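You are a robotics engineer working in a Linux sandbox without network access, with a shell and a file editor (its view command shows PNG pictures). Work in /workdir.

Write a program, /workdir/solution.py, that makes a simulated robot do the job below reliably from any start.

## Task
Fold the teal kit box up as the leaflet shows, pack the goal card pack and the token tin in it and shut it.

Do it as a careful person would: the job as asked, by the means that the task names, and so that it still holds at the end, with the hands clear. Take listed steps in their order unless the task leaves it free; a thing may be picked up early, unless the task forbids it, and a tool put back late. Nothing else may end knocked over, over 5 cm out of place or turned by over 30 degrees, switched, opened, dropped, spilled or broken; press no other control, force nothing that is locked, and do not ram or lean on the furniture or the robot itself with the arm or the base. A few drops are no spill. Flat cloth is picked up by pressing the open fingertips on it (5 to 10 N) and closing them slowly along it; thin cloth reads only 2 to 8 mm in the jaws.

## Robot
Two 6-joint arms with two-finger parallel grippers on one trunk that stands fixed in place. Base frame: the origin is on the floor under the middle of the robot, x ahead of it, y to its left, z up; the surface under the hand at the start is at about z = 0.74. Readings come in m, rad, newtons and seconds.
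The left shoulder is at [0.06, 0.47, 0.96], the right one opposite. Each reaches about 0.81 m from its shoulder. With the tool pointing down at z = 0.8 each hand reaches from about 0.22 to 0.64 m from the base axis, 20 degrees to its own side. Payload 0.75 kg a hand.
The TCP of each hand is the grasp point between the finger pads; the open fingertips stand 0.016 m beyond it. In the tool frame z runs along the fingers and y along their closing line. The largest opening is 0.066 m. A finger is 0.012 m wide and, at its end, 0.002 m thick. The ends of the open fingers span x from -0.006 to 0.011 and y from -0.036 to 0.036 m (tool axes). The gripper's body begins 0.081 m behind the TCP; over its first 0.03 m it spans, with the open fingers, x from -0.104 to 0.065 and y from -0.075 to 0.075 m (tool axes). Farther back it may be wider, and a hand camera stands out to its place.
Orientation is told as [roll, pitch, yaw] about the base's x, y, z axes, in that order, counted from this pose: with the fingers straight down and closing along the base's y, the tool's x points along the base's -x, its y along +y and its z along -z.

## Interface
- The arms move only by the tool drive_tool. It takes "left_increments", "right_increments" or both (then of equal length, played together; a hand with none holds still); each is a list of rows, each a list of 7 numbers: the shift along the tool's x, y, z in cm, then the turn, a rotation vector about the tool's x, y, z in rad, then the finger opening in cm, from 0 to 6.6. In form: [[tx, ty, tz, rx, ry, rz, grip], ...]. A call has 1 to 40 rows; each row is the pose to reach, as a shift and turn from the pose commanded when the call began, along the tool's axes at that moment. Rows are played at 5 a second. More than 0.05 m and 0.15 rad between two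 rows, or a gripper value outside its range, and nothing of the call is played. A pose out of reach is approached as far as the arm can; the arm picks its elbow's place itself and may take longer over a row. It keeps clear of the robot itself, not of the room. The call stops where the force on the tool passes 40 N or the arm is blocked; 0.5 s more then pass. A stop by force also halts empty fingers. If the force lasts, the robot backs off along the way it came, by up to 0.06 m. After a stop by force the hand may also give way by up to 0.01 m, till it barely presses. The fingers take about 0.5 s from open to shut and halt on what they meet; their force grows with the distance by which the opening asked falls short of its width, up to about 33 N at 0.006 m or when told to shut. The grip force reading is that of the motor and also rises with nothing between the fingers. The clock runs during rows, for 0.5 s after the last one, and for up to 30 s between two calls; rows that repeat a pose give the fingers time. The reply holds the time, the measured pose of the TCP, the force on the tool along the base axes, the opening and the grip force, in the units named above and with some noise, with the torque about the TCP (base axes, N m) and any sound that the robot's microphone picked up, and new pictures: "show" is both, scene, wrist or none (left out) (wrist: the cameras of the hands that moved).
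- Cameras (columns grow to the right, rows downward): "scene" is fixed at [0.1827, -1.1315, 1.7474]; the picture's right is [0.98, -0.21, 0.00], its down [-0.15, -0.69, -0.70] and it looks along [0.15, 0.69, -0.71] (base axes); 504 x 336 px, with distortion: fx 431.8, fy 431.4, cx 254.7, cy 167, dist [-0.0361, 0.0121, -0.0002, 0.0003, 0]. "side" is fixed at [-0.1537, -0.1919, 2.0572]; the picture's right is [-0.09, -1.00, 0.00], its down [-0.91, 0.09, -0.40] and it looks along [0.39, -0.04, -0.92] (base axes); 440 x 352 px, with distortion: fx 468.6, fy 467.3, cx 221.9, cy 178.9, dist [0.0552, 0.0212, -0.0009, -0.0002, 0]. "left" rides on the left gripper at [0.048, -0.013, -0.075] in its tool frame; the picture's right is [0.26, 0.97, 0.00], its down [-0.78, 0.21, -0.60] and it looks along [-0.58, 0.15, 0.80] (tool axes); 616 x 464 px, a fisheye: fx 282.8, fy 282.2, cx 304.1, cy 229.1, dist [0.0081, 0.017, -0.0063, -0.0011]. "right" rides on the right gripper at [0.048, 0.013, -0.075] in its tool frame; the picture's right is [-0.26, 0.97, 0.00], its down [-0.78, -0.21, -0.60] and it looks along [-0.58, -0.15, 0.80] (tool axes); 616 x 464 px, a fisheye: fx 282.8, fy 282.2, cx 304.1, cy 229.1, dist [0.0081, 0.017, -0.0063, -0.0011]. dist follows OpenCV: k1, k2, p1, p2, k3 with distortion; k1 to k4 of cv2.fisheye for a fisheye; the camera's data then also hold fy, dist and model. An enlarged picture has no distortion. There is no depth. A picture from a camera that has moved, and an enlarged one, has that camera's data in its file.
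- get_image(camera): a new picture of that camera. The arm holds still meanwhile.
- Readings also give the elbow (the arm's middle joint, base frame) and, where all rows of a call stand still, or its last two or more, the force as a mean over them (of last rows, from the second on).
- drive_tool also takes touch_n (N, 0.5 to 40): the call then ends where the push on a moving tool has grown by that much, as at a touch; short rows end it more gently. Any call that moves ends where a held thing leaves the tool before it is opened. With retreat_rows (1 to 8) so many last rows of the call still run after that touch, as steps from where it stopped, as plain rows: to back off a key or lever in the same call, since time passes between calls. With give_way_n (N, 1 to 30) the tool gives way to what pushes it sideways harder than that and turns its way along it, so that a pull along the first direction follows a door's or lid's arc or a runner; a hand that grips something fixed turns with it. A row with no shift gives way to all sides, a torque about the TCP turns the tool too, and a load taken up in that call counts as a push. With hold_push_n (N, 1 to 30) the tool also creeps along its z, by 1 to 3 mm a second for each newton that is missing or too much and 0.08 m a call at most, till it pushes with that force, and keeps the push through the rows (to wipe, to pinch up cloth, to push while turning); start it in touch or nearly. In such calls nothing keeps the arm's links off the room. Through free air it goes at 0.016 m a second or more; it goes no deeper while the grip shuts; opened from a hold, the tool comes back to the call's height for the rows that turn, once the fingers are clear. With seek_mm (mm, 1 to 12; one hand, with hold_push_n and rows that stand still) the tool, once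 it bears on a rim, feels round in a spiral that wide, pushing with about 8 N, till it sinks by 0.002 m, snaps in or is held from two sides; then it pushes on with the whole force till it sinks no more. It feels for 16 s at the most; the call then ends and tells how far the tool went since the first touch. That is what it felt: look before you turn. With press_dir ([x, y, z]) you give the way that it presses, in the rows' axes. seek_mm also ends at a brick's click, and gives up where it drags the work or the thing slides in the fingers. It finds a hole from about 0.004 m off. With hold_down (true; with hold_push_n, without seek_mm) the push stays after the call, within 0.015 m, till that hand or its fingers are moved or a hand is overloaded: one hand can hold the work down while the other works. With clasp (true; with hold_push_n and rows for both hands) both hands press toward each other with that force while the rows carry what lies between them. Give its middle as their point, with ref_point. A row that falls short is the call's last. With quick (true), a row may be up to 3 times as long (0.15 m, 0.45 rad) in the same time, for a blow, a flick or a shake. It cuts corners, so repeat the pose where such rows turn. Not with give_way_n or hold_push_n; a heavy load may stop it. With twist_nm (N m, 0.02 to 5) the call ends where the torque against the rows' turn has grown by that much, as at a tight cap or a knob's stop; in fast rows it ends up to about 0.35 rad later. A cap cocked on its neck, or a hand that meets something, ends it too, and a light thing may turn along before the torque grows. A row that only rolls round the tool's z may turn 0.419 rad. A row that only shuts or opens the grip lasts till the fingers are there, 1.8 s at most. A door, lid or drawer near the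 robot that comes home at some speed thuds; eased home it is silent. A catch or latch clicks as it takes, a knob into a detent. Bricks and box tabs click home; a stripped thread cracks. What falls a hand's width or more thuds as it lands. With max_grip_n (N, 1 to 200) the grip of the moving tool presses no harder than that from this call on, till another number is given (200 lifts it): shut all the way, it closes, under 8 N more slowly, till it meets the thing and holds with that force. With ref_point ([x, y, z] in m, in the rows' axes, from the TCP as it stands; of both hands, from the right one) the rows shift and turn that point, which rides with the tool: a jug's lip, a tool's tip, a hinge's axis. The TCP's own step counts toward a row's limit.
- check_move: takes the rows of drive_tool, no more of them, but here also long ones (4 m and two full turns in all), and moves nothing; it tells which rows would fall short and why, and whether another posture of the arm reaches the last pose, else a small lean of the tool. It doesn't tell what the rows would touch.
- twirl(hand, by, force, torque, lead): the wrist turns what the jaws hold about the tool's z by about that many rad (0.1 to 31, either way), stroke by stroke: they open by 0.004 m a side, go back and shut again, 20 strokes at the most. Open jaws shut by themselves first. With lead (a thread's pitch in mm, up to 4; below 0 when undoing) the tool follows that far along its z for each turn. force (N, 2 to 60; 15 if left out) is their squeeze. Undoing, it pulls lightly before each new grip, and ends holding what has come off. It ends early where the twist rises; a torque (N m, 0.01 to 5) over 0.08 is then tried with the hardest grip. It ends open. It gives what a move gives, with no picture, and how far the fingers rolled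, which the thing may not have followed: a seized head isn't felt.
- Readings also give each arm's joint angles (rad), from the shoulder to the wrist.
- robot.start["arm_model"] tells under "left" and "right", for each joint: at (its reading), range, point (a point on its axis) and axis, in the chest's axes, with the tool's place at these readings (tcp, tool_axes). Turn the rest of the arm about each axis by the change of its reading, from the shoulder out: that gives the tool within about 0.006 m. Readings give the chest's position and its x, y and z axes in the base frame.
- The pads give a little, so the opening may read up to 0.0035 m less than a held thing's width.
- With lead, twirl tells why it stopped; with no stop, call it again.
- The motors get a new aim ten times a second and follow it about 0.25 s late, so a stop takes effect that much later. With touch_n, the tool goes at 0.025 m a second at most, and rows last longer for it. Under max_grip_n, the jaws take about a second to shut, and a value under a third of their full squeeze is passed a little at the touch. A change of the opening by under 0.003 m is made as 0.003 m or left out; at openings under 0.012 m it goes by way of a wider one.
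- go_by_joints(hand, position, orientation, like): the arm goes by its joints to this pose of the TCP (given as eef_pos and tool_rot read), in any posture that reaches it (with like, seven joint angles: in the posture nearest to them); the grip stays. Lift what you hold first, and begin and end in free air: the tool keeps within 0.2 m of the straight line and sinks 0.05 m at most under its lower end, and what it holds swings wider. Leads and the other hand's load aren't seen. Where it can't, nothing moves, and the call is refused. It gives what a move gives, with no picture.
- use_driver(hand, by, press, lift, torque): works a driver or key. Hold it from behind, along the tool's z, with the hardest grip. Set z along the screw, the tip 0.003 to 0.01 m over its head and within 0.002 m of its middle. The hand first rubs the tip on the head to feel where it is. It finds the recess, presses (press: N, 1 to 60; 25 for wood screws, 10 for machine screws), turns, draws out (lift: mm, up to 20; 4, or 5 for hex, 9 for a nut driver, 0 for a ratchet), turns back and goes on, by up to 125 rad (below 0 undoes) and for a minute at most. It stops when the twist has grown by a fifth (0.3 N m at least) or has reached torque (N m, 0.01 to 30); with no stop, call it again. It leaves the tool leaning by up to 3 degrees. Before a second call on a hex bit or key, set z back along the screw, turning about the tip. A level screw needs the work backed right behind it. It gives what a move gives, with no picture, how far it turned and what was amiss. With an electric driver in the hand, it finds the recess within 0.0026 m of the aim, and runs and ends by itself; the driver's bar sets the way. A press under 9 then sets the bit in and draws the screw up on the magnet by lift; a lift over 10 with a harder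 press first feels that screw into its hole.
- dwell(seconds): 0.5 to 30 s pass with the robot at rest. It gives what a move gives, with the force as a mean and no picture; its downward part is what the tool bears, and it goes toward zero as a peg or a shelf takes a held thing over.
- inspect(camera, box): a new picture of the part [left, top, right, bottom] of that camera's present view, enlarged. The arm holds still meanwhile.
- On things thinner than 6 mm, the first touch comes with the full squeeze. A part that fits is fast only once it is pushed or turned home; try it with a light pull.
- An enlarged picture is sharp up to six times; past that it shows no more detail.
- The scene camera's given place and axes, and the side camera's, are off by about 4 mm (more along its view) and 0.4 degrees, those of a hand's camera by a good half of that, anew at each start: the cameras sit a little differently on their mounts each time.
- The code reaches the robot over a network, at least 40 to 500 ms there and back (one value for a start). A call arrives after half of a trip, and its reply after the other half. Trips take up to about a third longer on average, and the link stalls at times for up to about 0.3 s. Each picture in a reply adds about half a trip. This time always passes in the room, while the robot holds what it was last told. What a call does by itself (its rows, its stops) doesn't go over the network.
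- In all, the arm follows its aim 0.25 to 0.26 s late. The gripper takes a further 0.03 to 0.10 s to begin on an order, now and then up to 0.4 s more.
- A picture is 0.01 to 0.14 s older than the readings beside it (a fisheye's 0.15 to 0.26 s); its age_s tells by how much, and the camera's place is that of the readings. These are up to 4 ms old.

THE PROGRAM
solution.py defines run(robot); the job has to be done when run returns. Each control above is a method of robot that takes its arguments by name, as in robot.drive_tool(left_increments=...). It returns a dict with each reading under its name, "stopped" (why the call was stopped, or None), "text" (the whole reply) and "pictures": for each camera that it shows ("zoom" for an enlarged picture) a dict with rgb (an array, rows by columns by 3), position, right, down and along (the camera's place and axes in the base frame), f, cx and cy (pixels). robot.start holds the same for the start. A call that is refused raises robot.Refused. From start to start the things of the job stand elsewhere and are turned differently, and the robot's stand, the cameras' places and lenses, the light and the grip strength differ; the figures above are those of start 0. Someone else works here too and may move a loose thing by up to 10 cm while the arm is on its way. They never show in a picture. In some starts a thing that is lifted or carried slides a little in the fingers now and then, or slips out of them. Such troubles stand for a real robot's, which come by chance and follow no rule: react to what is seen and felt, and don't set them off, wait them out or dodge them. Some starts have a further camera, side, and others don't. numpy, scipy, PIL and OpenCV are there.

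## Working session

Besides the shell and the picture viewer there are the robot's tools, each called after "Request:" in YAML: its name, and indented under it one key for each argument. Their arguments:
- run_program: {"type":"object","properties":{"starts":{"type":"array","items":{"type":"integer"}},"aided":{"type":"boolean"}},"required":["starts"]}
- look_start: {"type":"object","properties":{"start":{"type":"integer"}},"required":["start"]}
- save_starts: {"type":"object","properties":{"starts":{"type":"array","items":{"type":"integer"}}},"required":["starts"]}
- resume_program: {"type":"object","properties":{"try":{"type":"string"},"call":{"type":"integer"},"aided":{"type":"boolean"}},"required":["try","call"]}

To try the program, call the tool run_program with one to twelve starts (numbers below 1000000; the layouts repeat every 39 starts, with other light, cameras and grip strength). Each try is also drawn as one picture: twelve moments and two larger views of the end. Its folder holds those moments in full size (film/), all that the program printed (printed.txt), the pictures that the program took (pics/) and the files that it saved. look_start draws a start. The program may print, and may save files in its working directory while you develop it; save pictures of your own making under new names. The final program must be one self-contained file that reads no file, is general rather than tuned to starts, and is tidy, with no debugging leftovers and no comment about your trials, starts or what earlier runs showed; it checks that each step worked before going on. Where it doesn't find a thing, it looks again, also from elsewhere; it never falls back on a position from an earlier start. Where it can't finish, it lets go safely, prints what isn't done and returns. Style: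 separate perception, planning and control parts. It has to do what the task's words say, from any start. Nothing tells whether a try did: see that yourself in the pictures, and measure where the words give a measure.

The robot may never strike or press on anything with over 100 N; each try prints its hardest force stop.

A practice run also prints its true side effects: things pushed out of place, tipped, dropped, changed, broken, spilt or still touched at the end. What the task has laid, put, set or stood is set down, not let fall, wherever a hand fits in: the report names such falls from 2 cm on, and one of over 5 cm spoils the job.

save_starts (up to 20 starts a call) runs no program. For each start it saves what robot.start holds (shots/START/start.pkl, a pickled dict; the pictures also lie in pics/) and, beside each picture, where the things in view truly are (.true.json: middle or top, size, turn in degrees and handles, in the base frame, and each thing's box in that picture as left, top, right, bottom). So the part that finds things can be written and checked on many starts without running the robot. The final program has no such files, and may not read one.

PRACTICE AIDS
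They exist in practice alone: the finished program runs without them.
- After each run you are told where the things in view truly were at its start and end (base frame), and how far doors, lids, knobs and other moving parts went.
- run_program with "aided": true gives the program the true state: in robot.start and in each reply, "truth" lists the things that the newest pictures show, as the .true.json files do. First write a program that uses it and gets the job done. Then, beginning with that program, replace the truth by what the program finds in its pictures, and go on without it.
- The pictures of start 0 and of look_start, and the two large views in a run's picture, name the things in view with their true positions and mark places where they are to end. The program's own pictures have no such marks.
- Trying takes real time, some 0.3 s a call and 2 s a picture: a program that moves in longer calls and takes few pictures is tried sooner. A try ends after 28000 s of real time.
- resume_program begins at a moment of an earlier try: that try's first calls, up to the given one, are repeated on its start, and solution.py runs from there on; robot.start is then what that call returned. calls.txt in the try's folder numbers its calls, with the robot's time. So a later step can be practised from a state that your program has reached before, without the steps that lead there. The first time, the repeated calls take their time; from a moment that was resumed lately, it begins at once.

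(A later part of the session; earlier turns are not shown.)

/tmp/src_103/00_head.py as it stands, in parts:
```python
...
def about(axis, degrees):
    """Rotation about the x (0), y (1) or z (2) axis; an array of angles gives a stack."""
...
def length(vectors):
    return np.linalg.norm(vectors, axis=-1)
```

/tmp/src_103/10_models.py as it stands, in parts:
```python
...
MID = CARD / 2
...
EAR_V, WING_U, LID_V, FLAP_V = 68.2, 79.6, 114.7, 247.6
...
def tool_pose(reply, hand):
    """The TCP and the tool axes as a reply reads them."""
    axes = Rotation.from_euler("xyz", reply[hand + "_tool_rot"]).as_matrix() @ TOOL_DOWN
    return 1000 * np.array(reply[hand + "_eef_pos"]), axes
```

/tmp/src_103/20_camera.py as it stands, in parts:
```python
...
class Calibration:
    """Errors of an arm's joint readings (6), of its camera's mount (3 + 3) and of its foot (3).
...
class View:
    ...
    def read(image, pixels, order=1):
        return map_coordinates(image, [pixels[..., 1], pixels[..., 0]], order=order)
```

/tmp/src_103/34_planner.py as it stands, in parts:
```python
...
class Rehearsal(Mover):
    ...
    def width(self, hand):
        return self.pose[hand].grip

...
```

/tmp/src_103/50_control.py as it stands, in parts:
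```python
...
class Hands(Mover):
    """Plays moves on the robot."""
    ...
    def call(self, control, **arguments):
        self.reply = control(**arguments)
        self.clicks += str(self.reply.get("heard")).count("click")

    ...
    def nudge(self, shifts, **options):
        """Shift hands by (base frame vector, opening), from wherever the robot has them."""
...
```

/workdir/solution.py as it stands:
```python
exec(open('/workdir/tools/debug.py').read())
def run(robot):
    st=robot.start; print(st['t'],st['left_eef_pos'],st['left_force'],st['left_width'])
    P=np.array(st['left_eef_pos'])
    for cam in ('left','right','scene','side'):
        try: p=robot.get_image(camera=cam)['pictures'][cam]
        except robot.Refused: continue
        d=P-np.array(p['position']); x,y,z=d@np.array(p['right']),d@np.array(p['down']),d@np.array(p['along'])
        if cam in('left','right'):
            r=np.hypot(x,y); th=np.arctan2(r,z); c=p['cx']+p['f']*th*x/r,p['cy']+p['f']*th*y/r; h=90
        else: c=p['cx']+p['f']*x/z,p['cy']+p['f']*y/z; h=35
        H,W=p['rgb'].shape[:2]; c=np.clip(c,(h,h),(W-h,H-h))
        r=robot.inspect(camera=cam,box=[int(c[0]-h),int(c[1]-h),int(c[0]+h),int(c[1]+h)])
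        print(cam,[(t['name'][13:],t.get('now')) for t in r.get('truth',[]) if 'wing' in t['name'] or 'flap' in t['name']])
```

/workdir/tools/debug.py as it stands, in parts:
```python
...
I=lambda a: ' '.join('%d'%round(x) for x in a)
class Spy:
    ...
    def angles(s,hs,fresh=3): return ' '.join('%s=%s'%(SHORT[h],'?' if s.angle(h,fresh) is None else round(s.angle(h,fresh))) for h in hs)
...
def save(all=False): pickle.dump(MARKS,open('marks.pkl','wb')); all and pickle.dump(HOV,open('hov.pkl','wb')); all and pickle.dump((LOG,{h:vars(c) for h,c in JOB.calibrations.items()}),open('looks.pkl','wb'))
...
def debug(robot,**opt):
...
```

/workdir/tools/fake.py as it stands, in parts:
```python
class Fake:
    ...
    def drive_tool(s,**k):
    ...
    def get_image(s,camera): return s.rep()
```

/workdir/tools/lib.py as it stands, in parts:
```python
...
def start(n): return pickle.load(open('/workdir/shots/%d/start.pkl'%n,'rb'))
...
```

Request:
resume_program:
  try: "096_start44"
  call: 334
  aided: true

```text
start 44: the program ran to its end; ended at 1031 s after 8 calls; force stops 0; side effects: wheel leaflet was pushed out of place; kit box lid is still touched; kit box right dust is still touched; picture: runs/105_start44/film.png
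truly, at the start (base frame, m): teal kit box middle [0.251, 0.018, 0.741], turned -11.0 degrees; goal card pack middle [0.485, -0.062, 0.749], turned -56.0 degrees; teal kit box inside top [0.251, 0.02, 0.743], turned -11.0 degrees; token tin middle [0.443, 0.092, 0.749], turned -137.0 degrees; teal kit box right front ear middle [0.336, -0.096, 0.741], turned to -0.0 degrees (shut 90.0, open 0.0); teal kit box right side middle [0.354, -0.002, 0.741], turned to 0.0 degrees (shut 90.0, open 0.0); teal kit box wall top middle [0.228, -0.098, 0.741], turned to -0.0 degrees (shut 90.0, open 0.0); teal kit box inner wall middle [0.223, -0.122, 0.741], turned to 0.0 degrees (shut 90.0, open 0.0); teal kit box front wall middle [0.233, -0.074, 0.741], turned to -0.0 degrees (shut 90.0, open 0.0); teal kit box lid middle [0.285, 0.196, 0.741], turned to -0.0 degrees (shut 90.0, open 0.0); teal kit box right lid wing middle [0.38, 0.18, 0.741], turned to 0.0 degrees (shut 90.0, open 0.0); teal kit box back wall middle [0.268, 0.109, 0.741], turned to -0.0 degrees (shut 90.0, open 0.0); teal kit box right back ear middle [0.372, 0.089, 0.741], turned to 0.0 degrees (shut 90.0, open 0.0); box leaflet middle [0.469, -0.407, 0.873], turned -89.0 degrees; teal kit box lid flap middle [0.301, 0.278, 0.741], turned to 0.0 degrees (shut 90.0, open 0.0); teal kit box left lid wing middle [0.192, 0.217, 0.741], turned to 0.0 degrees (shut 90.0, open 0.0)
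truly, at the end (base frame, m): teal kit box middle [0.37, -0.087, 0.775], turned 17.0 degrees; goal card pack middle [0.3, -0.346, 0.749], turned -121.0 degrees; teal kit box inside top [0.37, -0.085, 0.776], turned 17.0 degrees; token tin middle [0.46, -0.284, 0.749], turned -166.0 degrees; teal kit box lid middle [0.319, 0.082, 0.741], turned to 18.0 degrees (shut 90.0, open 0.0); teal kit box right lid wing middle [0.396, 0.107, 0.758], turned to 86.2 degrees (shut 90.0, open 0.0); teal kit box back wall middle [0.344, -0.002, 0.748], turned to -1.2 degrees (shut 90.0, open 0.0); teal kit box left lid wing middle [0.243, 0.061, 0.758], turned to 91.1 degrees (shut 90.0, open 0.0); teal kit box lid flap middle [0.295, 0.161, 0.742], turned to 1.3 degrees (shut 90.0, open 0.0); teal kit box right back ear middle [0.407, 0.0, 0.776], turned to 86.9 degrees (shut 90.0, open 0.0); teal kit box left back ear middle [0.292, -0.035, 0.776], turned to 86.9 degrees (shut 90.0, open 0.0); teal kit box right side middle [0.449, -0.057, 0.796], turned to 88.9 degrees (shut 90.0, open 0.0); teal kit box left side middle [0.288, -0.105, 0.796], turned to 89.1 degrees (shut 90.0, open 0.0); teal kit box inner wall middle [0.386, -0.14, 0.816], turned to 98.4 degrees (shut 90.0, open 0.0); teal kit box wall top middle [0.386, -0.138, 0.837], turned to 80.5 degrees (shut 90.0, open 0.0); teal kit box right front ear middle [0.442, -0.127, 0.816], turned to 89.5 degrees (shut 90.0, open 0.0)
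truly, parts that move: teal kit box right front ear turns from 90 (shut) to 0 (open) degrees: -0 at the start, -0 to 89.5 on the way, 89.5 at the end; teal kit box right side turns from 90 (shut) to 0 (open) degrees: 0 at the start, 0 to 88.9 on the way, 88.9 at the end; teal kit box wall top turns from 90 (shut) to 0 (open) degrees: -0 at the start, -0 to 80.5 on the way, 80.5 at the end; teal kit box inner wall turns from 90 (shut) to 0 (open) degrees: 0 at the start, 0 to 98.4 on the way, 98.4 at the end; teal kit box front wall turns from 90 (shut) to 0 (open) degrees: -0 at the start, -0 to 89.4 on the way, 89.4 at the end; teal kit box lid turns from 90 (shut) to 0 (open) degrees: -0 at the start, -0 to 20.7 on the way, 18 at the end; teal kit box right lid wing turns from 90 (shut) to 0 (open) degrees: 0 at the start, 0 to 172 on the way, 86.2 at the end; teal kit box back wall turns from 90 (shut) to 0 (open) degrees: -0 at the start, -1.2 to -0 on the way, -1.2 at the end
1026.5 [0.3927, 0.1352, 0.8057] [-9.4, 4.7, 0.8] 0.0406
left [('right lid wing', 87.7), ('left lid wing', 91.1), ('lid flap', 1.3)]
right [('right lid wing', 87.1), ('left lid wing', 91.1), ('lid flap', 1.3)]
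scene [('right lid wing', 86.7), ('left lid wing', 91.1), ('lid flap', 1.3)]
side [('right lid wing', 86.3), ('left lid wing', 91.1), ('lid flap', 1.3)]
```

```bash
cd /workdir && cp /tmp/solution_103.py solution.py; python3 - <<'E'
from PIL import Image
import glob
fs=sorted(glob.glob('runs/105_start44/pics/*_zoom.png'))[-4:]
print(fs)
s=Image.new('RGB',(1200,1200))
for k,f in enumerate(fs): s.paste(Image.open(f).resize((600,600)),((k%2)*600,(k//2)*600))
s.save('view/a.png')
E
```

```text
['runs/105_start44/pics/390_zoom.png', 'runs/105_start44/pics/392_zoom.png', 'runs/105_start44/pics/394_zoom.png', 'runs/105_start44/pics/396_zoom.png']
```

View /workdir/view/a.png

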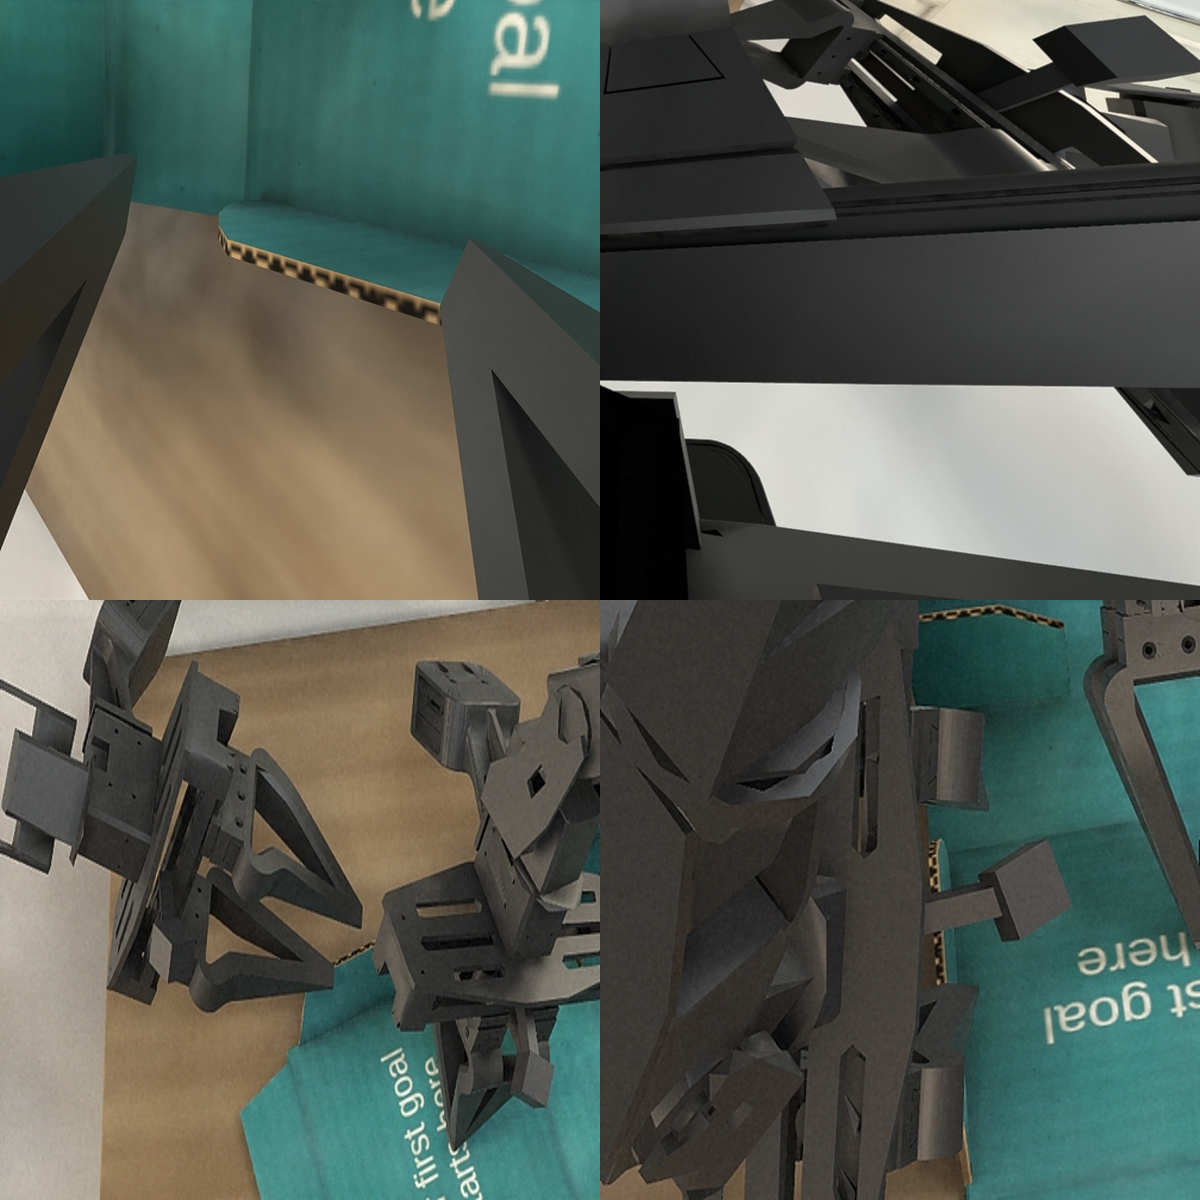

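```bash
cd /workdir && cat > tools/escape.py <<'E'
exec(open('/workdir/tools/debug.py').read())
def escape(robot,steps):
    """steps: shifts in box axes (mm), or ('tool',shift), with grip"""
    B=about(2,17); last=robot.start
    for kind,d,g in steps:
        p,R=tool_pose(last,LEFT); d=vec(*d); w=R@d if kind=='tool' else B@d
        n=int(length(d)/5)+2
        rows=[[*(R.T@w*(i+1)/n/10).tolist(),0,0,0,g/10] for i in range(n)]
        last=robot.drive_tool(left_increments=rows+rows[-1:]); q=tool_pose(last,LEFT)[0]
        T=robot.get_image(camera=LEFT).get('truth',[])
        print(kind,I(w@B),'went',I((q-p)@B),'F',I(vec(*last['left_force'])@B),'R',I(vec(*last['right_force'])@B),[(t['now']) for t in T if 'right lid wing' in t['name']],(last['stopped'] or '')[:30])
E
cat > solution.py <<'E'
exec(open('/workdir/tools/escape.py').read())
def run(robot): escape(robot,[('tool',(0,0,-8),40)]*4+[('box',(0,0,15),40)]*2)
E
```

```text
(no output)
```

Request:
resume_program:
  try: "096_start44"
  call: 334
  aided: true

```text
start 44: the program ran to its end; ended at 1040 s after 12 calls; force stops 1, the hardest at 40 N; side effects: wheel leaflet was pushed out of place; kit box lid is still touched; kit box right dust is still touched; picture: runs/106_start44/film.png
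truly, at the start (base frame, m): teal kit box middle [0.251, 0.018, 0.741], turned -11.0 degrees; goal card pack middle [0.485, -0.062, 0.749], turned -56.0 degrees; teal kit box inside top [0.251, 0.02, 0.743], turned -11.0 degrees; token tin middle [0.443, 0.092, 0.749], turned -137.0 degrees; teal kit box right front ear middle [0.336, -0.096, 0.741], turned to -0.0 degrees (shut 90.0, open 0.0); teal kit box right side middle [0.354, -0.002, 0.741], turned to 0.0 degrees (shut 90.0, open 0.0); teal kit box wall top middle [0.228, -0.098, 0.741], turned to -0.0 degrees (shut 90.0, open 0.0); teal kit box inner wall middle [0.223, -0.122, 0.741], turned to 0.0 degrees (shut 90.0, open 0.0); teal kit box front wall middle [0.233, -0.074, 0.741], turned to -0.0 degrees (shut 90.0, open 0.0); teal kit box lid middle [0.285, 0.196, 0.741], turned to -0.0 degrees (shut 90.0, open 0.0); teal kit box right lid wing middle [0.38, 0.18, 0.741], turned to 0.0 degrees (shut 90.0, open 0.0); teal kit box back wall middle [0.268, 0.109, 0.741], turned to -0.0 degrees (shut 90.0, open 0.0); teal kit box right back ear middle [0.372, 0.089, 0.741], turned to 0.0 degrees (shut 90.0, open 0.0); box leaflet middle [0.469, -0.407, 0.873], turned -89.0 degrees; teal kit box lid flap middle [0.301, 0.278, 0.741], turned to 0.0 degrees (shut 90.0, open 0.0); teal kit box left lid wing middle [0.192, 0.217, 0.741], turned to 0.0 degrees (shut 90.0, open 0.0)
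truly, at the end (base frame, m): teal kit box middle [0.383, -0.07, 0.775], turned 25.0 degrees; goal card pack middle [0.3, -0.346, 0.749], turned -121.0 degrees; teal kit box inside top [0.382, -0.068, 0.776], turned 25.0 degrees; token tin middle [0.46, -0.284, 0.749], turned -166.0 degrees; teal kit box lid middle [0.308, 0.091, 0.749], turned to 16.7 degrees (shut 90.0, open 0.0); teal kit box right lid wing middle [0.382, 0.129, 0.77], turned to 72.2 degrees (shut 90.0, open 0.0); teal kit box back wall middle [0.345, 0.012, 0.753], turned to -1.4 degrees (shut 90.0, open 0.0); teal kit box left lid wing middle [0.235, 0.059, 0.76], turned to 91.0 degrees (shut 90.0, open 0.0); teal kit box lid flap middle [0.272, 0.167, 0.751], turned to 1.3 degrees (shut 90.0, open 0.0); teal kit box right back ear middle [0.405, 0.021, 0.784], turned to 86.9 degrees (shut 90.0, open 0.0); teal kit box left back ear middle [0.297, -0.03, 0.776], turned to 86.9 degrees (shut 90.0, open 0.0); teal kit box right side middle [0.455, -0.03, 0.802], turned to 88.9 degrees (shut 90.0, open 0.0); teal kit box left side middle [0.303, -0.102, 0.791], turned to 89.1 degrees (shut 90.0, open 0.0); teal kit box inner wall middle [0.405, -0.123, 0.813], turned to 98.4 degrees (shut 90.0, open 0.0); teal kit box wall top middle [0.403, -0.122, 0.834], turned to 80.5 degrees (shut 90.0, open 0.0)
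truly, parts that move: teal kit box right front ear turns from 90 (shut) to 0 (open) degrees: -0 at the start, -0 to 89.5 on the way, 89.5 at the end; teal kit box right side turns from 90 (shut) to 0 (open) degrees: 0 at the start, 0 to 88.9 on the way, 88.9 at the end; teal kit box wall top turns from 90 (shut) to 0 (open) degrees: -0 at the start, -0 to 80.5 on the way, 80.5 at the end; teal kit box inner wall turns from 90 (shut) to 0 (open) degrees: 0 at the start, 0 to 98.4 on the way, 98.4 at the end; teal kit box front wall turns from 90 (shut) to 0 (open) degrees: -0 at the start, -0 to -0 on the way, -0 at the end; teal kit box lid turns from 90 (shut) to 0 (open) degrees: -0 at the start, -0 to 18 on the way, 16.7 at the end; teal kit box right lid wing turns from 90 (shut) to 0 (open) degrees: 0 at the start, 0 to 89.9 on the way, 72.2 at the end; teal kit box back wall turns from 90 (shut) to 0 (open) degrees: -0 at the start, -1.4 to -0 on the way, -1.4 at the end
tool 2 6 4 went 0 0 0 F 0 -8 -11 R 2 4 22 [89.0] 
tool 2 6 4 went -2 3 0 F 3 -13 -15 R -1 3 19 [89.9] 
tool 2 6 4 went -2 7 1 F 2 -14 -18 R -1 4 21 [84.3] 
tool 3 6 4 went 0 5 3 F 3 -14 -21 R 0 7 23 [79.1] 
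box 0 0 15 went 0 5 8 F 3 -13 -24 R -2 3 26 [71.5] 
box 0 0 15 went -2 3 1 F 2 -2 -1 R -1 0 3 [72.0] stopped in row 6 (left hand):
```

```bash
cd /workdir && cat > solution.py <<'E'
exec(open('/workdir/tools/escape.py').read())
def run(robot): escape(robot,[('box',(-15,0,0),40)]*2+[('box',(0,0,10),40)]*3)
E
```

```text
(no output)
```

Request:
resume_program:
  try: "096_start44"
  call: 334
  aided: true

```text
start 44: the program ran to its end; ended at 1039 s after 10 calls; force stops 0; side effects: wheel leaflet was pushed out of place; kit box lid is still touched; kit box right dust is still touched; picture: runs/107_start44/film.png
truly, at the start (base frame, m): teal kit box middle [0.251, 0.018, 0.741], turned -11.0 degrees; goal card pack middle [0.485, -0.062, 0.749], turned -56.0 degrees; teal kit box inside top [0.251, 0.02, 0.743], turned -11.0 degrees; token tin middle [0.443, 0.092, 0.749], turned -137.0 degrees; teal kit box right front ear middle [0.336, -0.096, 0.741], turned to -0.0 degrees (shut 90.0, open 0.0); teal kit box right side middle [0.354, -0.002, 0.741], turned to 0.0 degrees (shut 90.0, open 0.0); teal kit box wall top middle [0.228, -0.098, 0.741], turned to -0.0 degrees (shut 90.0, open 0.0); teal kit box inner wall middle [0.223, -0.122, 0.741], turned to 0.0 degrees (shut 90.0, open 0.0); teal kit box front wall middle [0.233, -0.074, 0.741], turned to -0.0 degrees (shut 90.0, open 0.0); teal kit box lid middle [0.285, 0.196, 0.741], turned to -0.0 degrees (shut 90.0, open 0.0); teal kit box right lid wing middle [0.38, 0.18, 0.741], turned to 0.0 degrees (shut 90.0, open 0.0); teal kit box back wall middle [0.268, 0.109, 0.741], turned to -0.0 degrees (shut 90.0, open 0.0); teal kit box right back ear middle [0.372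, 0.089, 0.741], turned to 0.0 degrees (shut 90.0, open 0.0); box leaflet middle [0.469, -0.407, 0.873], turned -89.0 degrees; teal kit box lid flap middle [0.301, 0.278, 0.741], turned to 0.0 degrees (shut 90.0, open 0.0); teal kit box left lid wing middle [0.192, 0.217, 0.741], turned to 0.0 degrees (shut 90.0, open 0.0)
truly, at the end (base frame, m): teal kit box middle [0.374, -0.081, 0.778], turned 21.0 degrees; goal card pack middle [0.3, -0.346, 0.749], turned -121.0 degrees; teal kit box inside top [0.373, -0.079, 0.779], turned 21.0 degrees; token tin middle [0.46, -0.284, 0.749], turned -166.0 degrees; teal kit box lid middle [0.313, 0.085, 0.746], turned to 17.0 degrees (shut 90.0, open 0.0); teal kit box right lid wing middle [0.382, 0.115, 0.766], turned to 100.0 degrees (shut 90.0, open 0.0); teal kit box back wall middle [0.343, 0.004, 0.752], turned to -1.3 degrees (shut 90.0, open 0.0); teal kit box left lid wing middle [0.237, 0.059, 0.758], turned to 91.0 degrees (shut 90.0, open 0.0); teal kit box lid flap middle [0.283, 0.163, 0.746], turned to 1.3 degrees (shut 90.0, open 0.0); teal kit box right back ear middle [0.404, 0.009, 0.784], turned to 86.9 degrees (shut 90.0, open 0.0); teal kit box left back ear middle [0.292, -0.034, 0.777], turned to 86.9 degrees (shut 90.0, open 0.0); teal kit box right side middle [0.449, -0.046, 0.804], turned to 88.9 degrees (shut 90.0, open 0.0); teal kit box left side middle [0.292, -0.105, 0.794], turned to 89.1 degrees (shut 90.0, open 0.0); teal kit box inner wall middle [0.392, -0.134, 0.818], turned to 98.4 degrees (shut 90.0, open 0.0); teal kit box wall top middle [0.39, -0.132, 0.839], turned to 80.5 degrees (shut 90.0, open 0.0); teal kit box right front ear middle [0.446, -0.117, 0.821], turned to 89.5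 degrees (shut 90.0, open 0.0)
truly, parts that move: teal kit box right front ear turns from 90 (shut) to 0 (open) degrees: -0 at the start, -0 to 89.5 on the way, 89.5 at the end; teal kit box right side turns from 90 (shut) to 0 (open) degrees: 0 at the start, 0 to 88.9 on the way, 88.9 at the end; teal kit box wall top turns from 90 (shut) to 0 (open) degrees: -0 at the start, -0 to 80.5 on the way, 80.5 at the end; teal kit box inner wall turns from 90 (shut) to 0 (open) degrees: 0 at the start, 0 to 98.4 on the way, 98.4 at the end; teal kit box front wall turns from 90 (shut) to 0 (open) degrees: -0 at the start, -0 to -0 on the way, -0 at the end; teal kit box lid turns from 90 (shut) to 0 (open) degrees: -0 at the start, -0 to 18 on the way, 17 at the end; teal kit box right lid wing turns from 90 (shut) to 0 (open) degrees: 0 at the start, 0 to 110.2 on the way, 100 at the end; teal kit box back wall turns from 90 (shut) to 0 (open) degrees: -0 at the start, -1.3 to -0 on the way, -1.3 at the end
box -15 0 0 went -6 0 -1 F 5 -1 -4 R 2 4 23 [99.8] 
box -15 0 0 went -7 0 -1 F 10 -6 -9 R -4 0 21 [110.2] 
box 0 0 10 went -1 4 1 F 9 -7 -18 R 4 5 23 [105.9] 
box 0 0 10 went -1 2 4 F 11 -8 -22 R -1 3 26 [102.2] 
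box 0 0 10 went -1 2 6 F 9 -7 -26 R -4 -1 30 [100.0]
```

```bash
cd /workdir && cp /tmp/solution_103.py solution.py; grep -n "WING\|MID\b" src/10_models.py | head -20; grep -n -A4 "far wing" runs/096_start44/out.txt runs/091_start18/out.txt | cut -c1-200; python3 - <<'E'
import glob,re,numpy as np
exec(open('/workdir/tools/lib.py').read())
for want in (1,-1):
  out=[]
  for f in sorted(glob.glob('runs/*/trace.txt')):
    L=open(f).read().split('\n')
    for i,l in enumerate(L):
        p=l.split()
        if len(p)>2 and p[2]=='overfold' and i+1<len(L) and ' fold_wing ' in L[i+1]:
            j=i-1; S=[]
            while ' swing ' in L[j]:
                a=np.array(list(map(int,re.search(r'l\((-?\d+) (-?\d+) (-?\d+)\)e\((-?\d+) (-?\d+) (-?\d+)\)',L[j]).groups()))); S.insert(0,a); j-=1
            s=np.sign(S[0][0])
            if s!=want: continue
            row=[]
            for a in S:
                t=a[:3]+a[3:]; d=np.hypot(s*t[0]-WING_U,t[2]-MID); r=np.sqrt(max(d*d-9.35**2,0))
                ang=np.degrees(np.arctan2(t[2]-MID,s*t[0]-WING_U)+np.arctan2(9.35,r)); row.append((ang,r))
            out.append((max(r for a,r in row if a>60),f[5:16],' '.join('%d:%d'%x for x in row),'STOP' in L[i+1]))
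  out.sort(reverse=True); print(want,len(out),[round(o[0]) for o in out])
  for o in out[:9 if want>0 else 3]+out[-2:]: print('  ',*o[1:])
E
```

```text
6:MID = CARD / 2
8:EAR_V, WING_U, LID_V, FLAP_V = 68.2, 79.6, 114.7, 247.6
50:SIDES, FRONT_EARS, BACK_EARS, WINGS = (tuple(f"{name} {part}" for name in SIDE_NAME.values())
164:            held |= dict.fromkeys((*BACK_EARS, *WINGS), 92) | {"flap": 86}
185:            pivot = vec(*hinge, MID)
193:        flat = np.c_[samples[:, 1:3], np.full(len(samples), MID)]
runs/096_start44/out.txt:75:10 turn in the far wing
runs/096_start44/out.txt-76-  slide to (376 -88 18)
runs/096_start44/out.txt-77-  hover 87>94 d76
runs/096_start44/out.txt-78-  1000 see (376 -88 18) moved (0 0 0) true(373 -92 18 z1 t0) s87
runs/096_start44/out.txt-79-  act m31 more 0
--
runs/091_start18/out.txt:58:10 turn in the far wing
runs/091_start18/out.txt-59-  slide to (390 -158 6)
runs/091_start18/out.txt-60-  hover 90>97 d55
runs/091_start18/out.txt-61-  777 see (388 -159 6) moved (-2 -1 0) true(383 -156 5 z1 t0) s91
runs/091_start18/out.txt-62-  act m28 more 0
1 42 [45, 44, 43, 36, 34, 34, 33, 32, 31, 31, 31, 30, 30, 29, 29, 29, 29, 29, 29, 28, 28, 28, 28, 28, 28, 28, 27, 27, 27, 27, 27, 27, 27, 27, 27, 27, 27, 26, 26, 26, 26, 25]
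   091_start18 30:30 41:29 60:26 121:31 165:45 False
   091_start7/ 26:29 42:27 65:23 132:27 179:43 False
   096_start7/ 30:30 42:28 65:25 111:30 152:41 178:42 False
   096_start44 34:29 51:27 69:24 98:25 152:35 179:27 True
   083_start6/ 30:25 47:22 72:21 93:34 110:30 127:26 146:24 154:23 160:23 174:23 179:23 179:23 False
   083_start7/ 26:29 47:25 64:22 114:33 149:30 144:24 155:22 164:20 174:22 186:22 188:23 188:23 False
   091_start16 34:29 53:26 68:23 98:26 147:32 174:25 False
   096_start18 32:31 48:27 67:25 115:30 168:32 False
   099_start54 34:30 48:27 67:25 108:27 147:31 170:25 False
   096_start11 33:27 51:25 68:23 94:26 121:25 159:25 176:23 False
   099_start41 34:25 54:23 81:20 99:24 111:24 128:24 145:22 156:23 168:21 181:20 False
-1 42 [39, 39, 39, 38, 34, 33, 32, 31, 31, 30, 30, 30, 30, 29, 29, 29, 29, 29, 29, 29, 28, 28, 28, 27, 27, 27, 27, 27, 27, 27, 27, 27, 27, 27, 26, 26, 26, 26, 26, 26, 26, 25]
   096_start18 28:29 32:28 54:23 81:20 130:39 182:16 False
   091_start18 28:29 38:27 58:23 82:23 122:30 151:38 174:37 False
   096_start7/ 28:29 30:28 38:27 75:20 133:38 185:16 False
   091_start14 24:31 34:26 61:21 77:20 108:26 126:25 146:21 162:19 175:18 179:18 False
   096_start51 26:31 31:27 47:20 89:15 96:16 109:22 113:22 136:24 153:23 162:22 173:20 179:20 False
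```

```bash
cd /workdir && cat > solution.py <<'E'
exec(open('/workdir/tools/escape.py').read())
def run(robot):
    up,down=('box',(0,0,14),40),('box',(0,0,-14),40)
    escape(robot,[('box',(12,0,0),40),('box',(12,0,0),40),('box',(12,0,0),40),up,down,('box',(-36,0,0),40),
      ('tool',(0,0,14),40),('tool',(0,0,14),40),('tool',(0,0,-28),40),up,down,
      ('box',(0,-15,0),40),('box',(0,-15,0),40),('box',(0,30,0),40),up,down,
      ('box',(0,0,0),66),('box',(0,0,0),40),up,down,('box',(0,0,0),20),up])
E
```

```text
(no output)
```

Request:
resume_program:
  try: "096_start44"
  call: 334
  aided: true

```text
start 44: the program ran to its end; ended at 1081 s after 44 calls; force stops 0; side effects: wheel leaflet was pushed out of place; kit box lid is still touched; kit box right dust is still touched; picture: runs/108_start44/film.png
truly, at the start (base frame, m): teal kit box middle [0.251, 0.018, 0.741], turned -11.0 degrees; goal card pack middle [0.485, -0.062, 0.749], turned -56.0 degrees; teal kit box inside top [0.251, 0.02, 0.743], turned -11.0 degrees; token tin middle [0.443, 0.092, 0.749], turned -137.0 degrees; teal kit box right front ear middle [0.336, -0.096, 0.741], turned to -0.0 degrees (shut 90.0, open 0.0); teal kit box right side middle [0.354, -0.002, 0.741], turned to 0.0 degrees (shut 90.0, open 0.0); teal kit box wall top middle [0.228, -0.098, 0.741], turned to -0.0 degrees (shut 90.0, open 0.0); teal kit box inner wall middle [0.223, -0.122, 0.741], turned to 0.0 degrees (shut 90.0, open 0.0); teal kit box front wall middle [0.233, -0.074, 0.741], turned to -0.0 degrees (shut 90.0, open 0.0); teal kit box lid middle [0.285, 0.196, 0.741], turned to -0.0 degrees (shut 90.0, open 0.0); teal kit box right lid wing middle [0.38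, 0.18, 0.741], turned to 0.0 degrees (shut 90.0, open 0.0); teal kit box back wall middle [0.268, 0.109, 0.741], turned to -0.0 degrees (shut 90.0, open 0.0); teal kit box right back ear middle [0.372, 0.089, 0.741], turned to 0.0 degrees (shut 90.0, open 0.0); box leaflet middle [0.469, -0.407, 0.873], turned -89.0 degrees; teal kit box lid flap middle [0.301, 0.278, 0.741], turned to 0.0 degrees (shut 90.0, open 0.0); teal kit box left lid wing middle [0.192, 0.217, 0.741], turned to 0.0 degrees (shut 90.0, open 0.0)
truly, at the end (base frame, m): teal kit box middle [0.369, -0.09, 0.772], turned 15.0 degrees; goal card pack middle [0.3, -0.346, 0.749], turned -121.0 degrees; teal kit box inside top [0.369, -0.088, 0.773], turned 15.0 degrees; token tin middle [0.46, -0.284, 0.749], turned -166.0 degrees; teal kit box lid middle [0.322, 0.081, 0.741], turned to 16.3 degrees (shut 90.0, open 0.0); teal kit box right lid wing middle [0.398, 0.105, 0.758], turned to 91.1 degrees (shut 90.0, open 0.0); teal kit box back wall middle [0.345, -0.003, 0.747], turned to -1.5 degrees (shut 90.0, open 0.0); teal kit box left lid wing middle [0.245, 0.062, 0.758], turned to 91.0 degrees (shut 90.0, open 0.0); teal kit box lid flap middle [0.3, 0.161, 0.742], turned to 1.4 degrees (shut 90.0, open 0.0); teal kit box right back ear middle [0.408, -0.004, 0.775], turned to 86.9 degrees (shut 90.0, open 0.0); teal kit box left back ear middle [0.292, -0.036, 0.775], turned to 86.9 degrees (shut 90.0, open 0.0); teal kit box right side middle [0.449, -0.062, 0.793], turned to 88.9 degrees (shut 90.0, open 0.0); teal kit box left side middle [0.287, -0.107, 0.793], turned to 89.1 degrees (shut 90.0, open 0.0); teal kit box inner wall middle [0.385, -0.144, 0.811], turned to 98.4 degrees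 (shut 90.0, open 0.0); teal kit box wall top middle [0.384, -0.143, 0.831], turned to 80.5 degrees (shut 90.0, open 0.0); teal kit box right front ear middle [0.441, -0.133, 0.811], turned to 89.5 degrees (shut 90.0, open 0.0)
truly, parts that move: teal kit box right front ear turns from 90 (shut) to 0 (open) degrees: -0 at the start, -0 to 89.5 on the way, 89.5 at the end; teal kit box right side turns from 90 (shut) to 0 (open) degrees: 0 at the start, 0 to 88.9 on the way, 88.9 at the end; teal kit box wall top turns from 90 (shut) to 0 (open) degrees: -0 at the start, -0 to 80.5 on the way, 80.5 at the end; teal kit box inner wall turns from 90 (shut) to 0 (open) degrees: 0 at the start, 0 to 98.4 on the way, 98.4 at the end; teal kit box front wall turns from 90 (shut) to 0 (open) degrees: -0 at the start, -0 to -0 on the way, -0 at the end; teal kit box lid turns from 90 (shut) to 0 (open) degrees: -0 at the start, -0 to 18 on the way, 16.3 at the end; teal kit box right lid wing turns from 90 (shut) to 0 (open) degrees: 0 at the start, 0 to 102.3 on the way, 91.1 at the end; teal kit box back wall turns from 90 (shut) to 0 (open) degrees: -0 at the start, -1.5 to -0 on the way, -1.5 at the end
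box 12 0 0 went 11 0 -1 F -8 6 -2 R 2 3 23 [70.9] 
box 12 0 0 went 5 -2 -1 F -8 4 -4 R 3 4 22 [63.8] 
box 12 0 0 went 4 -2 -1 F -12 3 -5 R -1 0 23 [58.9] 
box 0 0 14 went -1 0 0 F -3 -9 -14 R 0 3 22 [60.9] 
box 0 0 -14 went 1 -1 0 F -10 4 -4 R 1 0 23 [59.9] 
box -36 0 0 went -13 1 3 F 5 -5 -6 R 1 2 22 [83.4] 
tool -4 -11 -7 went 7 0 -1 F -3 14 8 R -1 1 23 [70.8] 
tool -4 -11 -7 went 15 -2 -9 F 1 19 9 R -1 -1 25 [42.4] 
tool 6 23 15 went -20 1 9 F 5 -7 -6 R 1 2 24 [81.1] 
box 0 0 14 went -10 3 1 F 5 -10 -18 R 0 3 22 [94.2] 
box 0 0 -14 went 2 0 0 F -2 2 -2 R 0 2 22 [89.3] 
box 0 -15 0 went 13 -4 -1 F -5 14 2 R -1 -1 24 [70.9] 
box 0 -15 0 went 8 -9 -1 F -4 17 2 R -2 -3 27 [64.5] 
box 0 30 0 went -21 4 1 F 4 -13 -9 R 1 0 22 [102.3] 
box 0 0 14 went -1 7 1 F 5 -10 -17 R 1 4 20 [94.9] 
box 0 0 -14 went 3 0 0 F -2 2 -2 R 1 2 21 [89.3] 
box 0 0 0 went 3 -5 10 F -2 -1 5 R -1 1 22 [80.8] 
box 0 0 0 went 1 5 -10 F 0 -2 -6 R 1 3 19 [83.7] 
box 0 0 14 went -3 0 0 F 4 -10 -17 R 1 4 20 [90.1] 
box 0 0 -14 went 1 0 0 F -1 1 -4 R 0 2 23 [88.0] 
box 0 0 0 went 2 3 -5 F 0 2 -8 R -1 0 24 [88.2] 
box 0 0 14 went -3 -3 5 F 7 -10 -17 R 0 3 23 [91.1]
```

```bash
cd /workdir && sed -n 335,345p runs/096_start44/calls.txt; sed -n 79,86p runs/096_start44/out.txt | cut -c1-220; cat > solution.py <<'E'
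exec(open('/workdir/tools/escape.py').read())
def run(robot):
    R=Spy(robot); H=Hands(R,{h:Calibration(h,start(0)) for h in HANDS},None)
    def show(tag):
        R.get_image(camera='side'); R.get_image(camera=LEFT); r=H.reply
        print(tag,R.box(),R.angles(['far wing']),'lid z',R.T['teal kit box lid']['centre'][2],'L',I(tool_pose(r,LEFT)[0]),I(r['left_force']),'R',I(tool_pose(r,RIGHT)[0]),I(r['right_force']),r.get('stopped'),r.get('heard'))
    H.call(R.dwell,seconds=.5); show('dwell')
    grips={h:float(min(H.width(h)+12,OPEN)) for h in HANDS}
    H.nudge({h:(8*UP,grips[h]) for h in HANDS},max_grip_n=200); show('up')
    for back,up in ((17,5),(18,5),(3,23),(3,23),(4,24)):
        H.nudge({h:(up*UP-back*tool_pose(H.reply,h)[1][:,2],grips[h]) for h in HANDS}); show((back,up))
E
```

```text
335 1028.7 s drive_tool
336 1030.1 s dwell
337 1032.1 s drive_tool
338 1034.6 s drive_tool
339 1037.8 s drive_tool
340 1038.9 s go_by_joints
341 1039.9 s go_by_joints
342 1043.8 s drive_tool
343 1046.2 s drive_tool
344 1053.0 s drive_tool
345 1056.2 s drive_tool
  act m31 more 0
   keys 1028.7 [('stopped in row 7 (left hand)', 'the force on the tool passed its limit at 40 N (the readings')]
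Trying again: stopped in row 7 (left hand): the force on the tool passed its limit at 40 N (the readings are from after the stop); the commanded pose is now the measured one
  1046 see (327 -68 -17) moved (-49 20 -35) true(325 -71 -17 z0 t0) Fw=73/72 s89
  slide to (376 -74 18)
  hover 83>91 d58
  1072 see (375 -72 18) moved (-1 2 0) true(371 -76 18 z1 t0) s87
  act m31 more 0
```

Request:
resume_program:
  try: "096_start44"
  call: 335
  aided: true

```text
start 44: the program ran to its end; ended at 1049 s after 21 calls; force stops 1, the hardest at 40 N; side effects: wheel leaflet was pushed out of place; kit box right dust is still touched; picture: runs/109_start44/film.png
truly, at the start (base frame, m): teal kit box middle [0.251, 0.018, 0.741], turned -11.0 degrees; goal card pack middle [0.485, -0.062, 0.749], turned -56.0 degrees; teal kit box inside top [0.251, 0.02, 0.743], turned -11.0 degrees; token tin middle [0.443, 0.092, 0.749], turned -137.0 degrees; teal kit box right front ear middle [0.336, -0.096, 0.741], turned to -0.0 degrees (shut 90.0, open 0.0); teal kit box right side middle [0.354, -0.002, 0.741], turned to 0.0 degrees (shut 90.0, open 0.0); teal kit box wall top middle [0.228, -0.098, 0.741], turned to -0.0 degrees (shut 90.0, open 0.0); teal kit box inner wall middle [0.223, -0.122, 0.741], turned to 0.0 degrees (shut 90.0, open 0.0); teal kit box front wall middle [0.233, -0.074, 0.741], turned to -0.0 degrees (shut 90.0, open 0.0); teal kit box lid middle [0.285, 0.196, 0.741], turned to -0.0 degrees (shut 90.0, open 0.0); teal kit box right lid wing middle [0.38, 0.18, 0.741], turned to 0.0 degrees (shut 90.0, open 0.0); teal kit box back wall middle [0.268, 0.109, 0.741], turned to -0.0 degrees (shut 90.0, open 0.0); teal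 kit box right back ear middle [0.372, 0.089, 0.741], turned to 0.0 degrees (shut 90.0, open 0.0); box leaflet middle [0.469, -0.407, 0.873], turned -89.0 degrees; teal kit box lid flap middle [0.301, 0.278, 0.741], turned to 0.0 degrees (shut 90.0, open 0.0); teal kit box left lid wing middle [0.192, 0.217, 0.741], turned to 0.0 degrees (shut 90.0, open 0.0)
truly, at the end (base frame, m): teal kit box middle [0.385, -0.039, 0.821], turned 21.0 degrees; goal card pack middle [0.3, -0.346, 0.749], turned -121.0 degrees; teal kit box inside top [0.384, -0.037, 0.821], turned 21.0 degrees; token tin middle [0.46, -0.284, 0.749], turned -166.0 degrees; teal kit box right lid wing middle [0.397, 0.157, 0.857], turned to 63.8 degrees (shut 90.0, open 0.0); teal kit box right back ear middle [0.402, 0.046, 0.858], turned to 86.9 degrees (shut 90.0, open 0.0); teal kit box back wall middle [0.369, 0.05, 0.799], turned to -1.3 degrees (shut 90.0, open 0.0); teal kit box left back ear middle [0.315, 0.012, 0.784], turned to 86.9 degrees (shut 90.0, open 0.0); teal kit box lid middle [0.343, 0.133, 0.792], turned to 16.7 degrees (shut 90.0, open 0.0); teal kit box right side middle [0.432, -0.014, 0.889], turned to 88.9 degrees (shut 90.0, open 0.0); teal kit box lid flap middle [0.315, 0.212, 0.791], turned to 1.3 degrees (shut 90.0, open 0.0); teal kit box left side middle [0.309, -0.061, 0.784], turned to 89.1 degrees (shut 90.0, open 0.0); teal kit box left lid wing middle [0.275, 0.111, 0.755], turned to 90.9 degrees (shut 90.0, open 0.0); teal kit box wall top middle [0.368, -0.102, 0.869], turned to 80.5 degrees (shut 90.0, open 0.0); teal kit box inner wall middle [0.381, -0.1, 0.852], turned to 98.4 degrees (shut 90.0, open 0.0); teal kit box front wall middle [0.383,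 -0.107, 0.853], turned to 89.4 degrees (shut 90.0, open 0.0)
truly, parts that move: teal kit box right front ear turns from 90 (shut) to 0 (open) degrees: -0 at the start, -0 to 89.5 on the way, 89.5 at the end; teal kit box right side turns from 90 (shut) to 0 (open) degrees: 0 at the start, 0 to 88.9 on the way, 88.9 at the end; teal kit box wall top turns from 90 (shut) to 0 (open) degrees: -0 at the start, -0 to 80.5 on the way, 80.5 at the end; teal kit box inner wall turns from 90 (shut) to 0 (open) degrees: 0 at the start, 0 to 98.4 on the way, 98.4 at the end; teal kit box front wall turns from 90 (shut) to 0 (open) degrees: -0 at the start, -0 to 89.4 on the way, 89.4 at the end; teal kit box lid turns from 90 (shut) to 0 (open) degrees: -0 at the start, -0 to 18 on the way, 16.7 at the end; teal kit box right lid wing turns from 90 (shut) to 0 (open) degrees: 0 at the start, 0 to 98 on the way, 63.8 at the end; teal kit box back wall turns from 90 (shut) to 0 (open) degrees: -0 at the start, -1.3 to -0 on the way, -1.3 at the end
dwell (375 -82 19 z33 t16) Fw=94 lid z 0.742 L 387 139 806 -3 1 1 R 321 67 755 3 4 -1 None None
up (379 -80 20 z32 t16) Fw=98 lid z 0.741 L 387 137 810 1 -4 -5 R 318 69 758 2 4 -1 None None
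(17, 5) (385 -64 20 z38 t16) Fw=96 lid z 0.748 L 392 153 822 5 -3 -7 R 321 59 772 7 9 -5 None None
(18, 5) (385 -50 20 z46 t19) Fw=91 lid z 0.756 L 394 168 838 6 -3 -5 R 324 51 793 6 10 -5 None None
(3, 23) (383 -48 20 z59 t25) Fw=82 lid z 0.768 L 393 170 863 5 -2 -5 R 324 49 818 4 7 -5 None None
(3, 23) (383 -44 20 z69 t32) Fw=74 lid z 0.78 L 393 174 886 4 -2 -3 R 324 45 842 1 2 -5 None None
(4, 24) (385 -39 21 z80 t42) Fw=64 lid z 0.792 L 391 179 911 0 -1 -6 R 323 43 868 0 2 -4 None None
```

```bash
cd /workdir && cat > solution.py <<'E'
exec(open('/workdir/tools/escape.py').read())
def run(robot):
    escape(robot,[('box',(-28,0,-4),40),('box',(-16,0,-14),40),('box',(0,0,-14),40),('box',(0,0,-8),40),('box',(-12,0,0),40),('box',(-12,0,0),40),('box',(-12,0,0),40),
       ('box',(0,0,15),40),('box',(10,0,15),40),('box',(10,0,15),40),('box',(10,0,15),40)])
E
```

```text
(no output)
```

Request:
resume_program:
  try: "096_start44"
  call: 334
  aided: true

```text
start 44: the program ran to its end; ended at 1054 s after 22 calls; force stops 0; side effects: wheel leaflet was pushed out of place; kit box lid is still touched; picture: runs/110_start44/film.png
truly, at the start (base frame, m): teal kit box middle [0.251, 0.018, 0.741], turned -11.0 degrees; goal card pack middle [0.485, -0.062, 0.749], turned -56.0 degrees; teal kit box inside top [0.251, 0.02, 0.743], turned -11.0 degrees; token tin middle [0.443, 0.092, 0.749], turned -137.0 degrees; teal kit box right front ear middle [0.336, -0.096, 0.741], turned to -0.0 degrees (shut 90.0, open 0.0); teal kit box right side middle [0.354, -0.002, 0.741], turned to 0.0 degrees (shut 90.0, open 0.0); teal kit box wall top middle [0.228, -0.098, 0.741], turned to -0.0 degrees (shut 90.0, open 0.0); teal kit box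 inner wall middle [0.223, -0.122, 0.741], turned to 0.0 degrees (shut 90.0, open 0.0); teal kit box front wall middle [0.233, -0.074, 0.741], turned to -0.0 degrees (shut 90.0, open 0.0); teal kit box lid middle [0.285, 0.196, 0.741], turned to -0.0 degrees (shut 90.0, open 0.0); teal kit box right lid wing middle [0.38, 0.18, 0.741], turned to 0.0 degrees (shut 90.0, open 0.0); teal kit box back wall middle [0.268, 0.109, 0.741], turned to -0.0 degrees (shut 90.0, open 0.0); teal kit box right back ear middle [0.372, 0.089, 0.741], turned to 0.0 degrees (shut 90.0, open 0.0); box leaflet middle [0.469, -0.407, 0.873], turned -89.0 degrees; teal kit box lid flap middle [0.301, 0.278, 0.741], turned to 0.0 degrees (shut 90.0, open 0.0); teal kit box left lid wing middle [0.192, 0.217, 0.741], turned to 0.0 degrees (shut 90.0, open 0.0)
truly, at the end (base frame, m): teal kit box middle [0.37, -0.087, 0.775], turned 17.0 degrees; goal card pack middle [0.3, -0.346, 0.749], turned -121.0 degrees; teal kit box inside top [0.37, -0.085, 0.776], turned 17.0 degrees; token tin middle [0.46, -0.284, 0.749], turned -166.0 degrees; teal kit box lid middle [0.319, 0.081, 0.741], turned to 18.0 degrees (shut 90.0, open 0.0); teal kit box back wall middle [0.344, -0.002, 0.748], turned to -1.2 degrees (shut 90.0, open 0.0); teal kit box right lid wing middle [0.391, 0.106, 0.757], turned to 102.0 degrees (shut 90.0, open 0.0); teal kit box left lid wing middle [0.243, 0.061, 0.758], turned to 91.0 degrees (shut 90.0, open 0.0); teal kit box lid flap middle [0.295, 0.161, 0.742], turned to 1.3 degrees (shut 90.0, open 0.0); teal kit box right back ear middle [0.407, 0.0, 0.776], turned to 86.9 degrees (shut 90.0, open 0.0); teal kit box left back ear middle [0.292, -0.035, 0.776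], turned to 86.9 degrees (shut 90.0, open 0.0); teal kit box right side middle [0.449, -0.057, 0.796], turned to 88.9 degrees (shut 90.0, open 0.0); teal kit box left side middle [0.288, -0.106, 0.796], turned to 89.1 degrees (shut 90.0, open 0.0); teal kit box inner wall middle [0.386, -0.14, 0.816], turned to 98.4 degrees (shut 90.0, open 0.0); teal kit box wall top middle [0.386, -0.138, 0.837], turned to 80.5 degrees (shut 90.0, open 0.0)
truly, parts that move: teal kit box right front ear turns from 90 (shut) to 0 (open) degrees: -0 at the start, -0 to 89.5 on the way, 89.5 at the end; teal kit box right side turns from 90 (shut) to 0 (open) degrees: 0 at the start, 0 to 88.9 on the way, 88.9 at the end; teal kit box wall top turns from 90 (shut) to 0 (open) degrees: -0 at the start, -0 to 80.5 on the way, 80.5 at the end; teal kit box inner wall turns from 90 (shut) to 0 (open) degrees: 0 at the start, 0 to 98.4 on the way, 98.4 at the end; teal kit box front wall turns from 90 (shut) to 0 (open) degrees: -0 at the start, -0 to -0 on the way, -0 at the end; teal kit box lid turns from 90 (shut) to 0 (open) degrees: -0 at the start, -0 to 18 on the way, 18 at the end; teal kit box right lid wing turns from 90 (shut) to 0 (open) degrees: 0 at the start, 0 to 172 on the way, 102 at the end; teal kit box back wall turns from 90 (shut) to 0 (open) degrees: -0 at the start, -1.2 to -0 on the way, -1.2 at the end
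box -28 0 -4 went -10 0 -2 F 7 0 -2 R 2 3 23 [105.4] 
box -16 0 -14 went -17 -1 -7 F 3 2 4 R -4 1 20 [127.1] 
box 0 0 -14 went -17 -3 -14 F -6 5 8 R -3 -1 20 [156.9] 
box 0 0 -8 went -3 0 -9 F -7 7 8 R -3 0 21 [172.0] 
box -12 0 0 went 2 -2 0 F 2 -2 3 R -3 0 22 [172.0] 
box -12 0 0 went -3 1 -1 F 6 -3 0 R -2 1 22 [172.0] 
box -12 0 0 went -11 1 -1 F 6 -2 -1 R -2 0 24 [102.0] 
box 0 0 15 went -12 0 8 F 3 -3 -7 R -2 1 23 [102.0] 
box 10 0 15 went 6 4 12 F -1 1 -5 R -2 1 22 [102.0] 
box 10 0 15 went 10 0 15 F 0 0 -5 R -2 1 22 [102.0] 
box 10 0 15 went 10 1 13 F 0 0 -7 R -2 2 23 [102.0]
```

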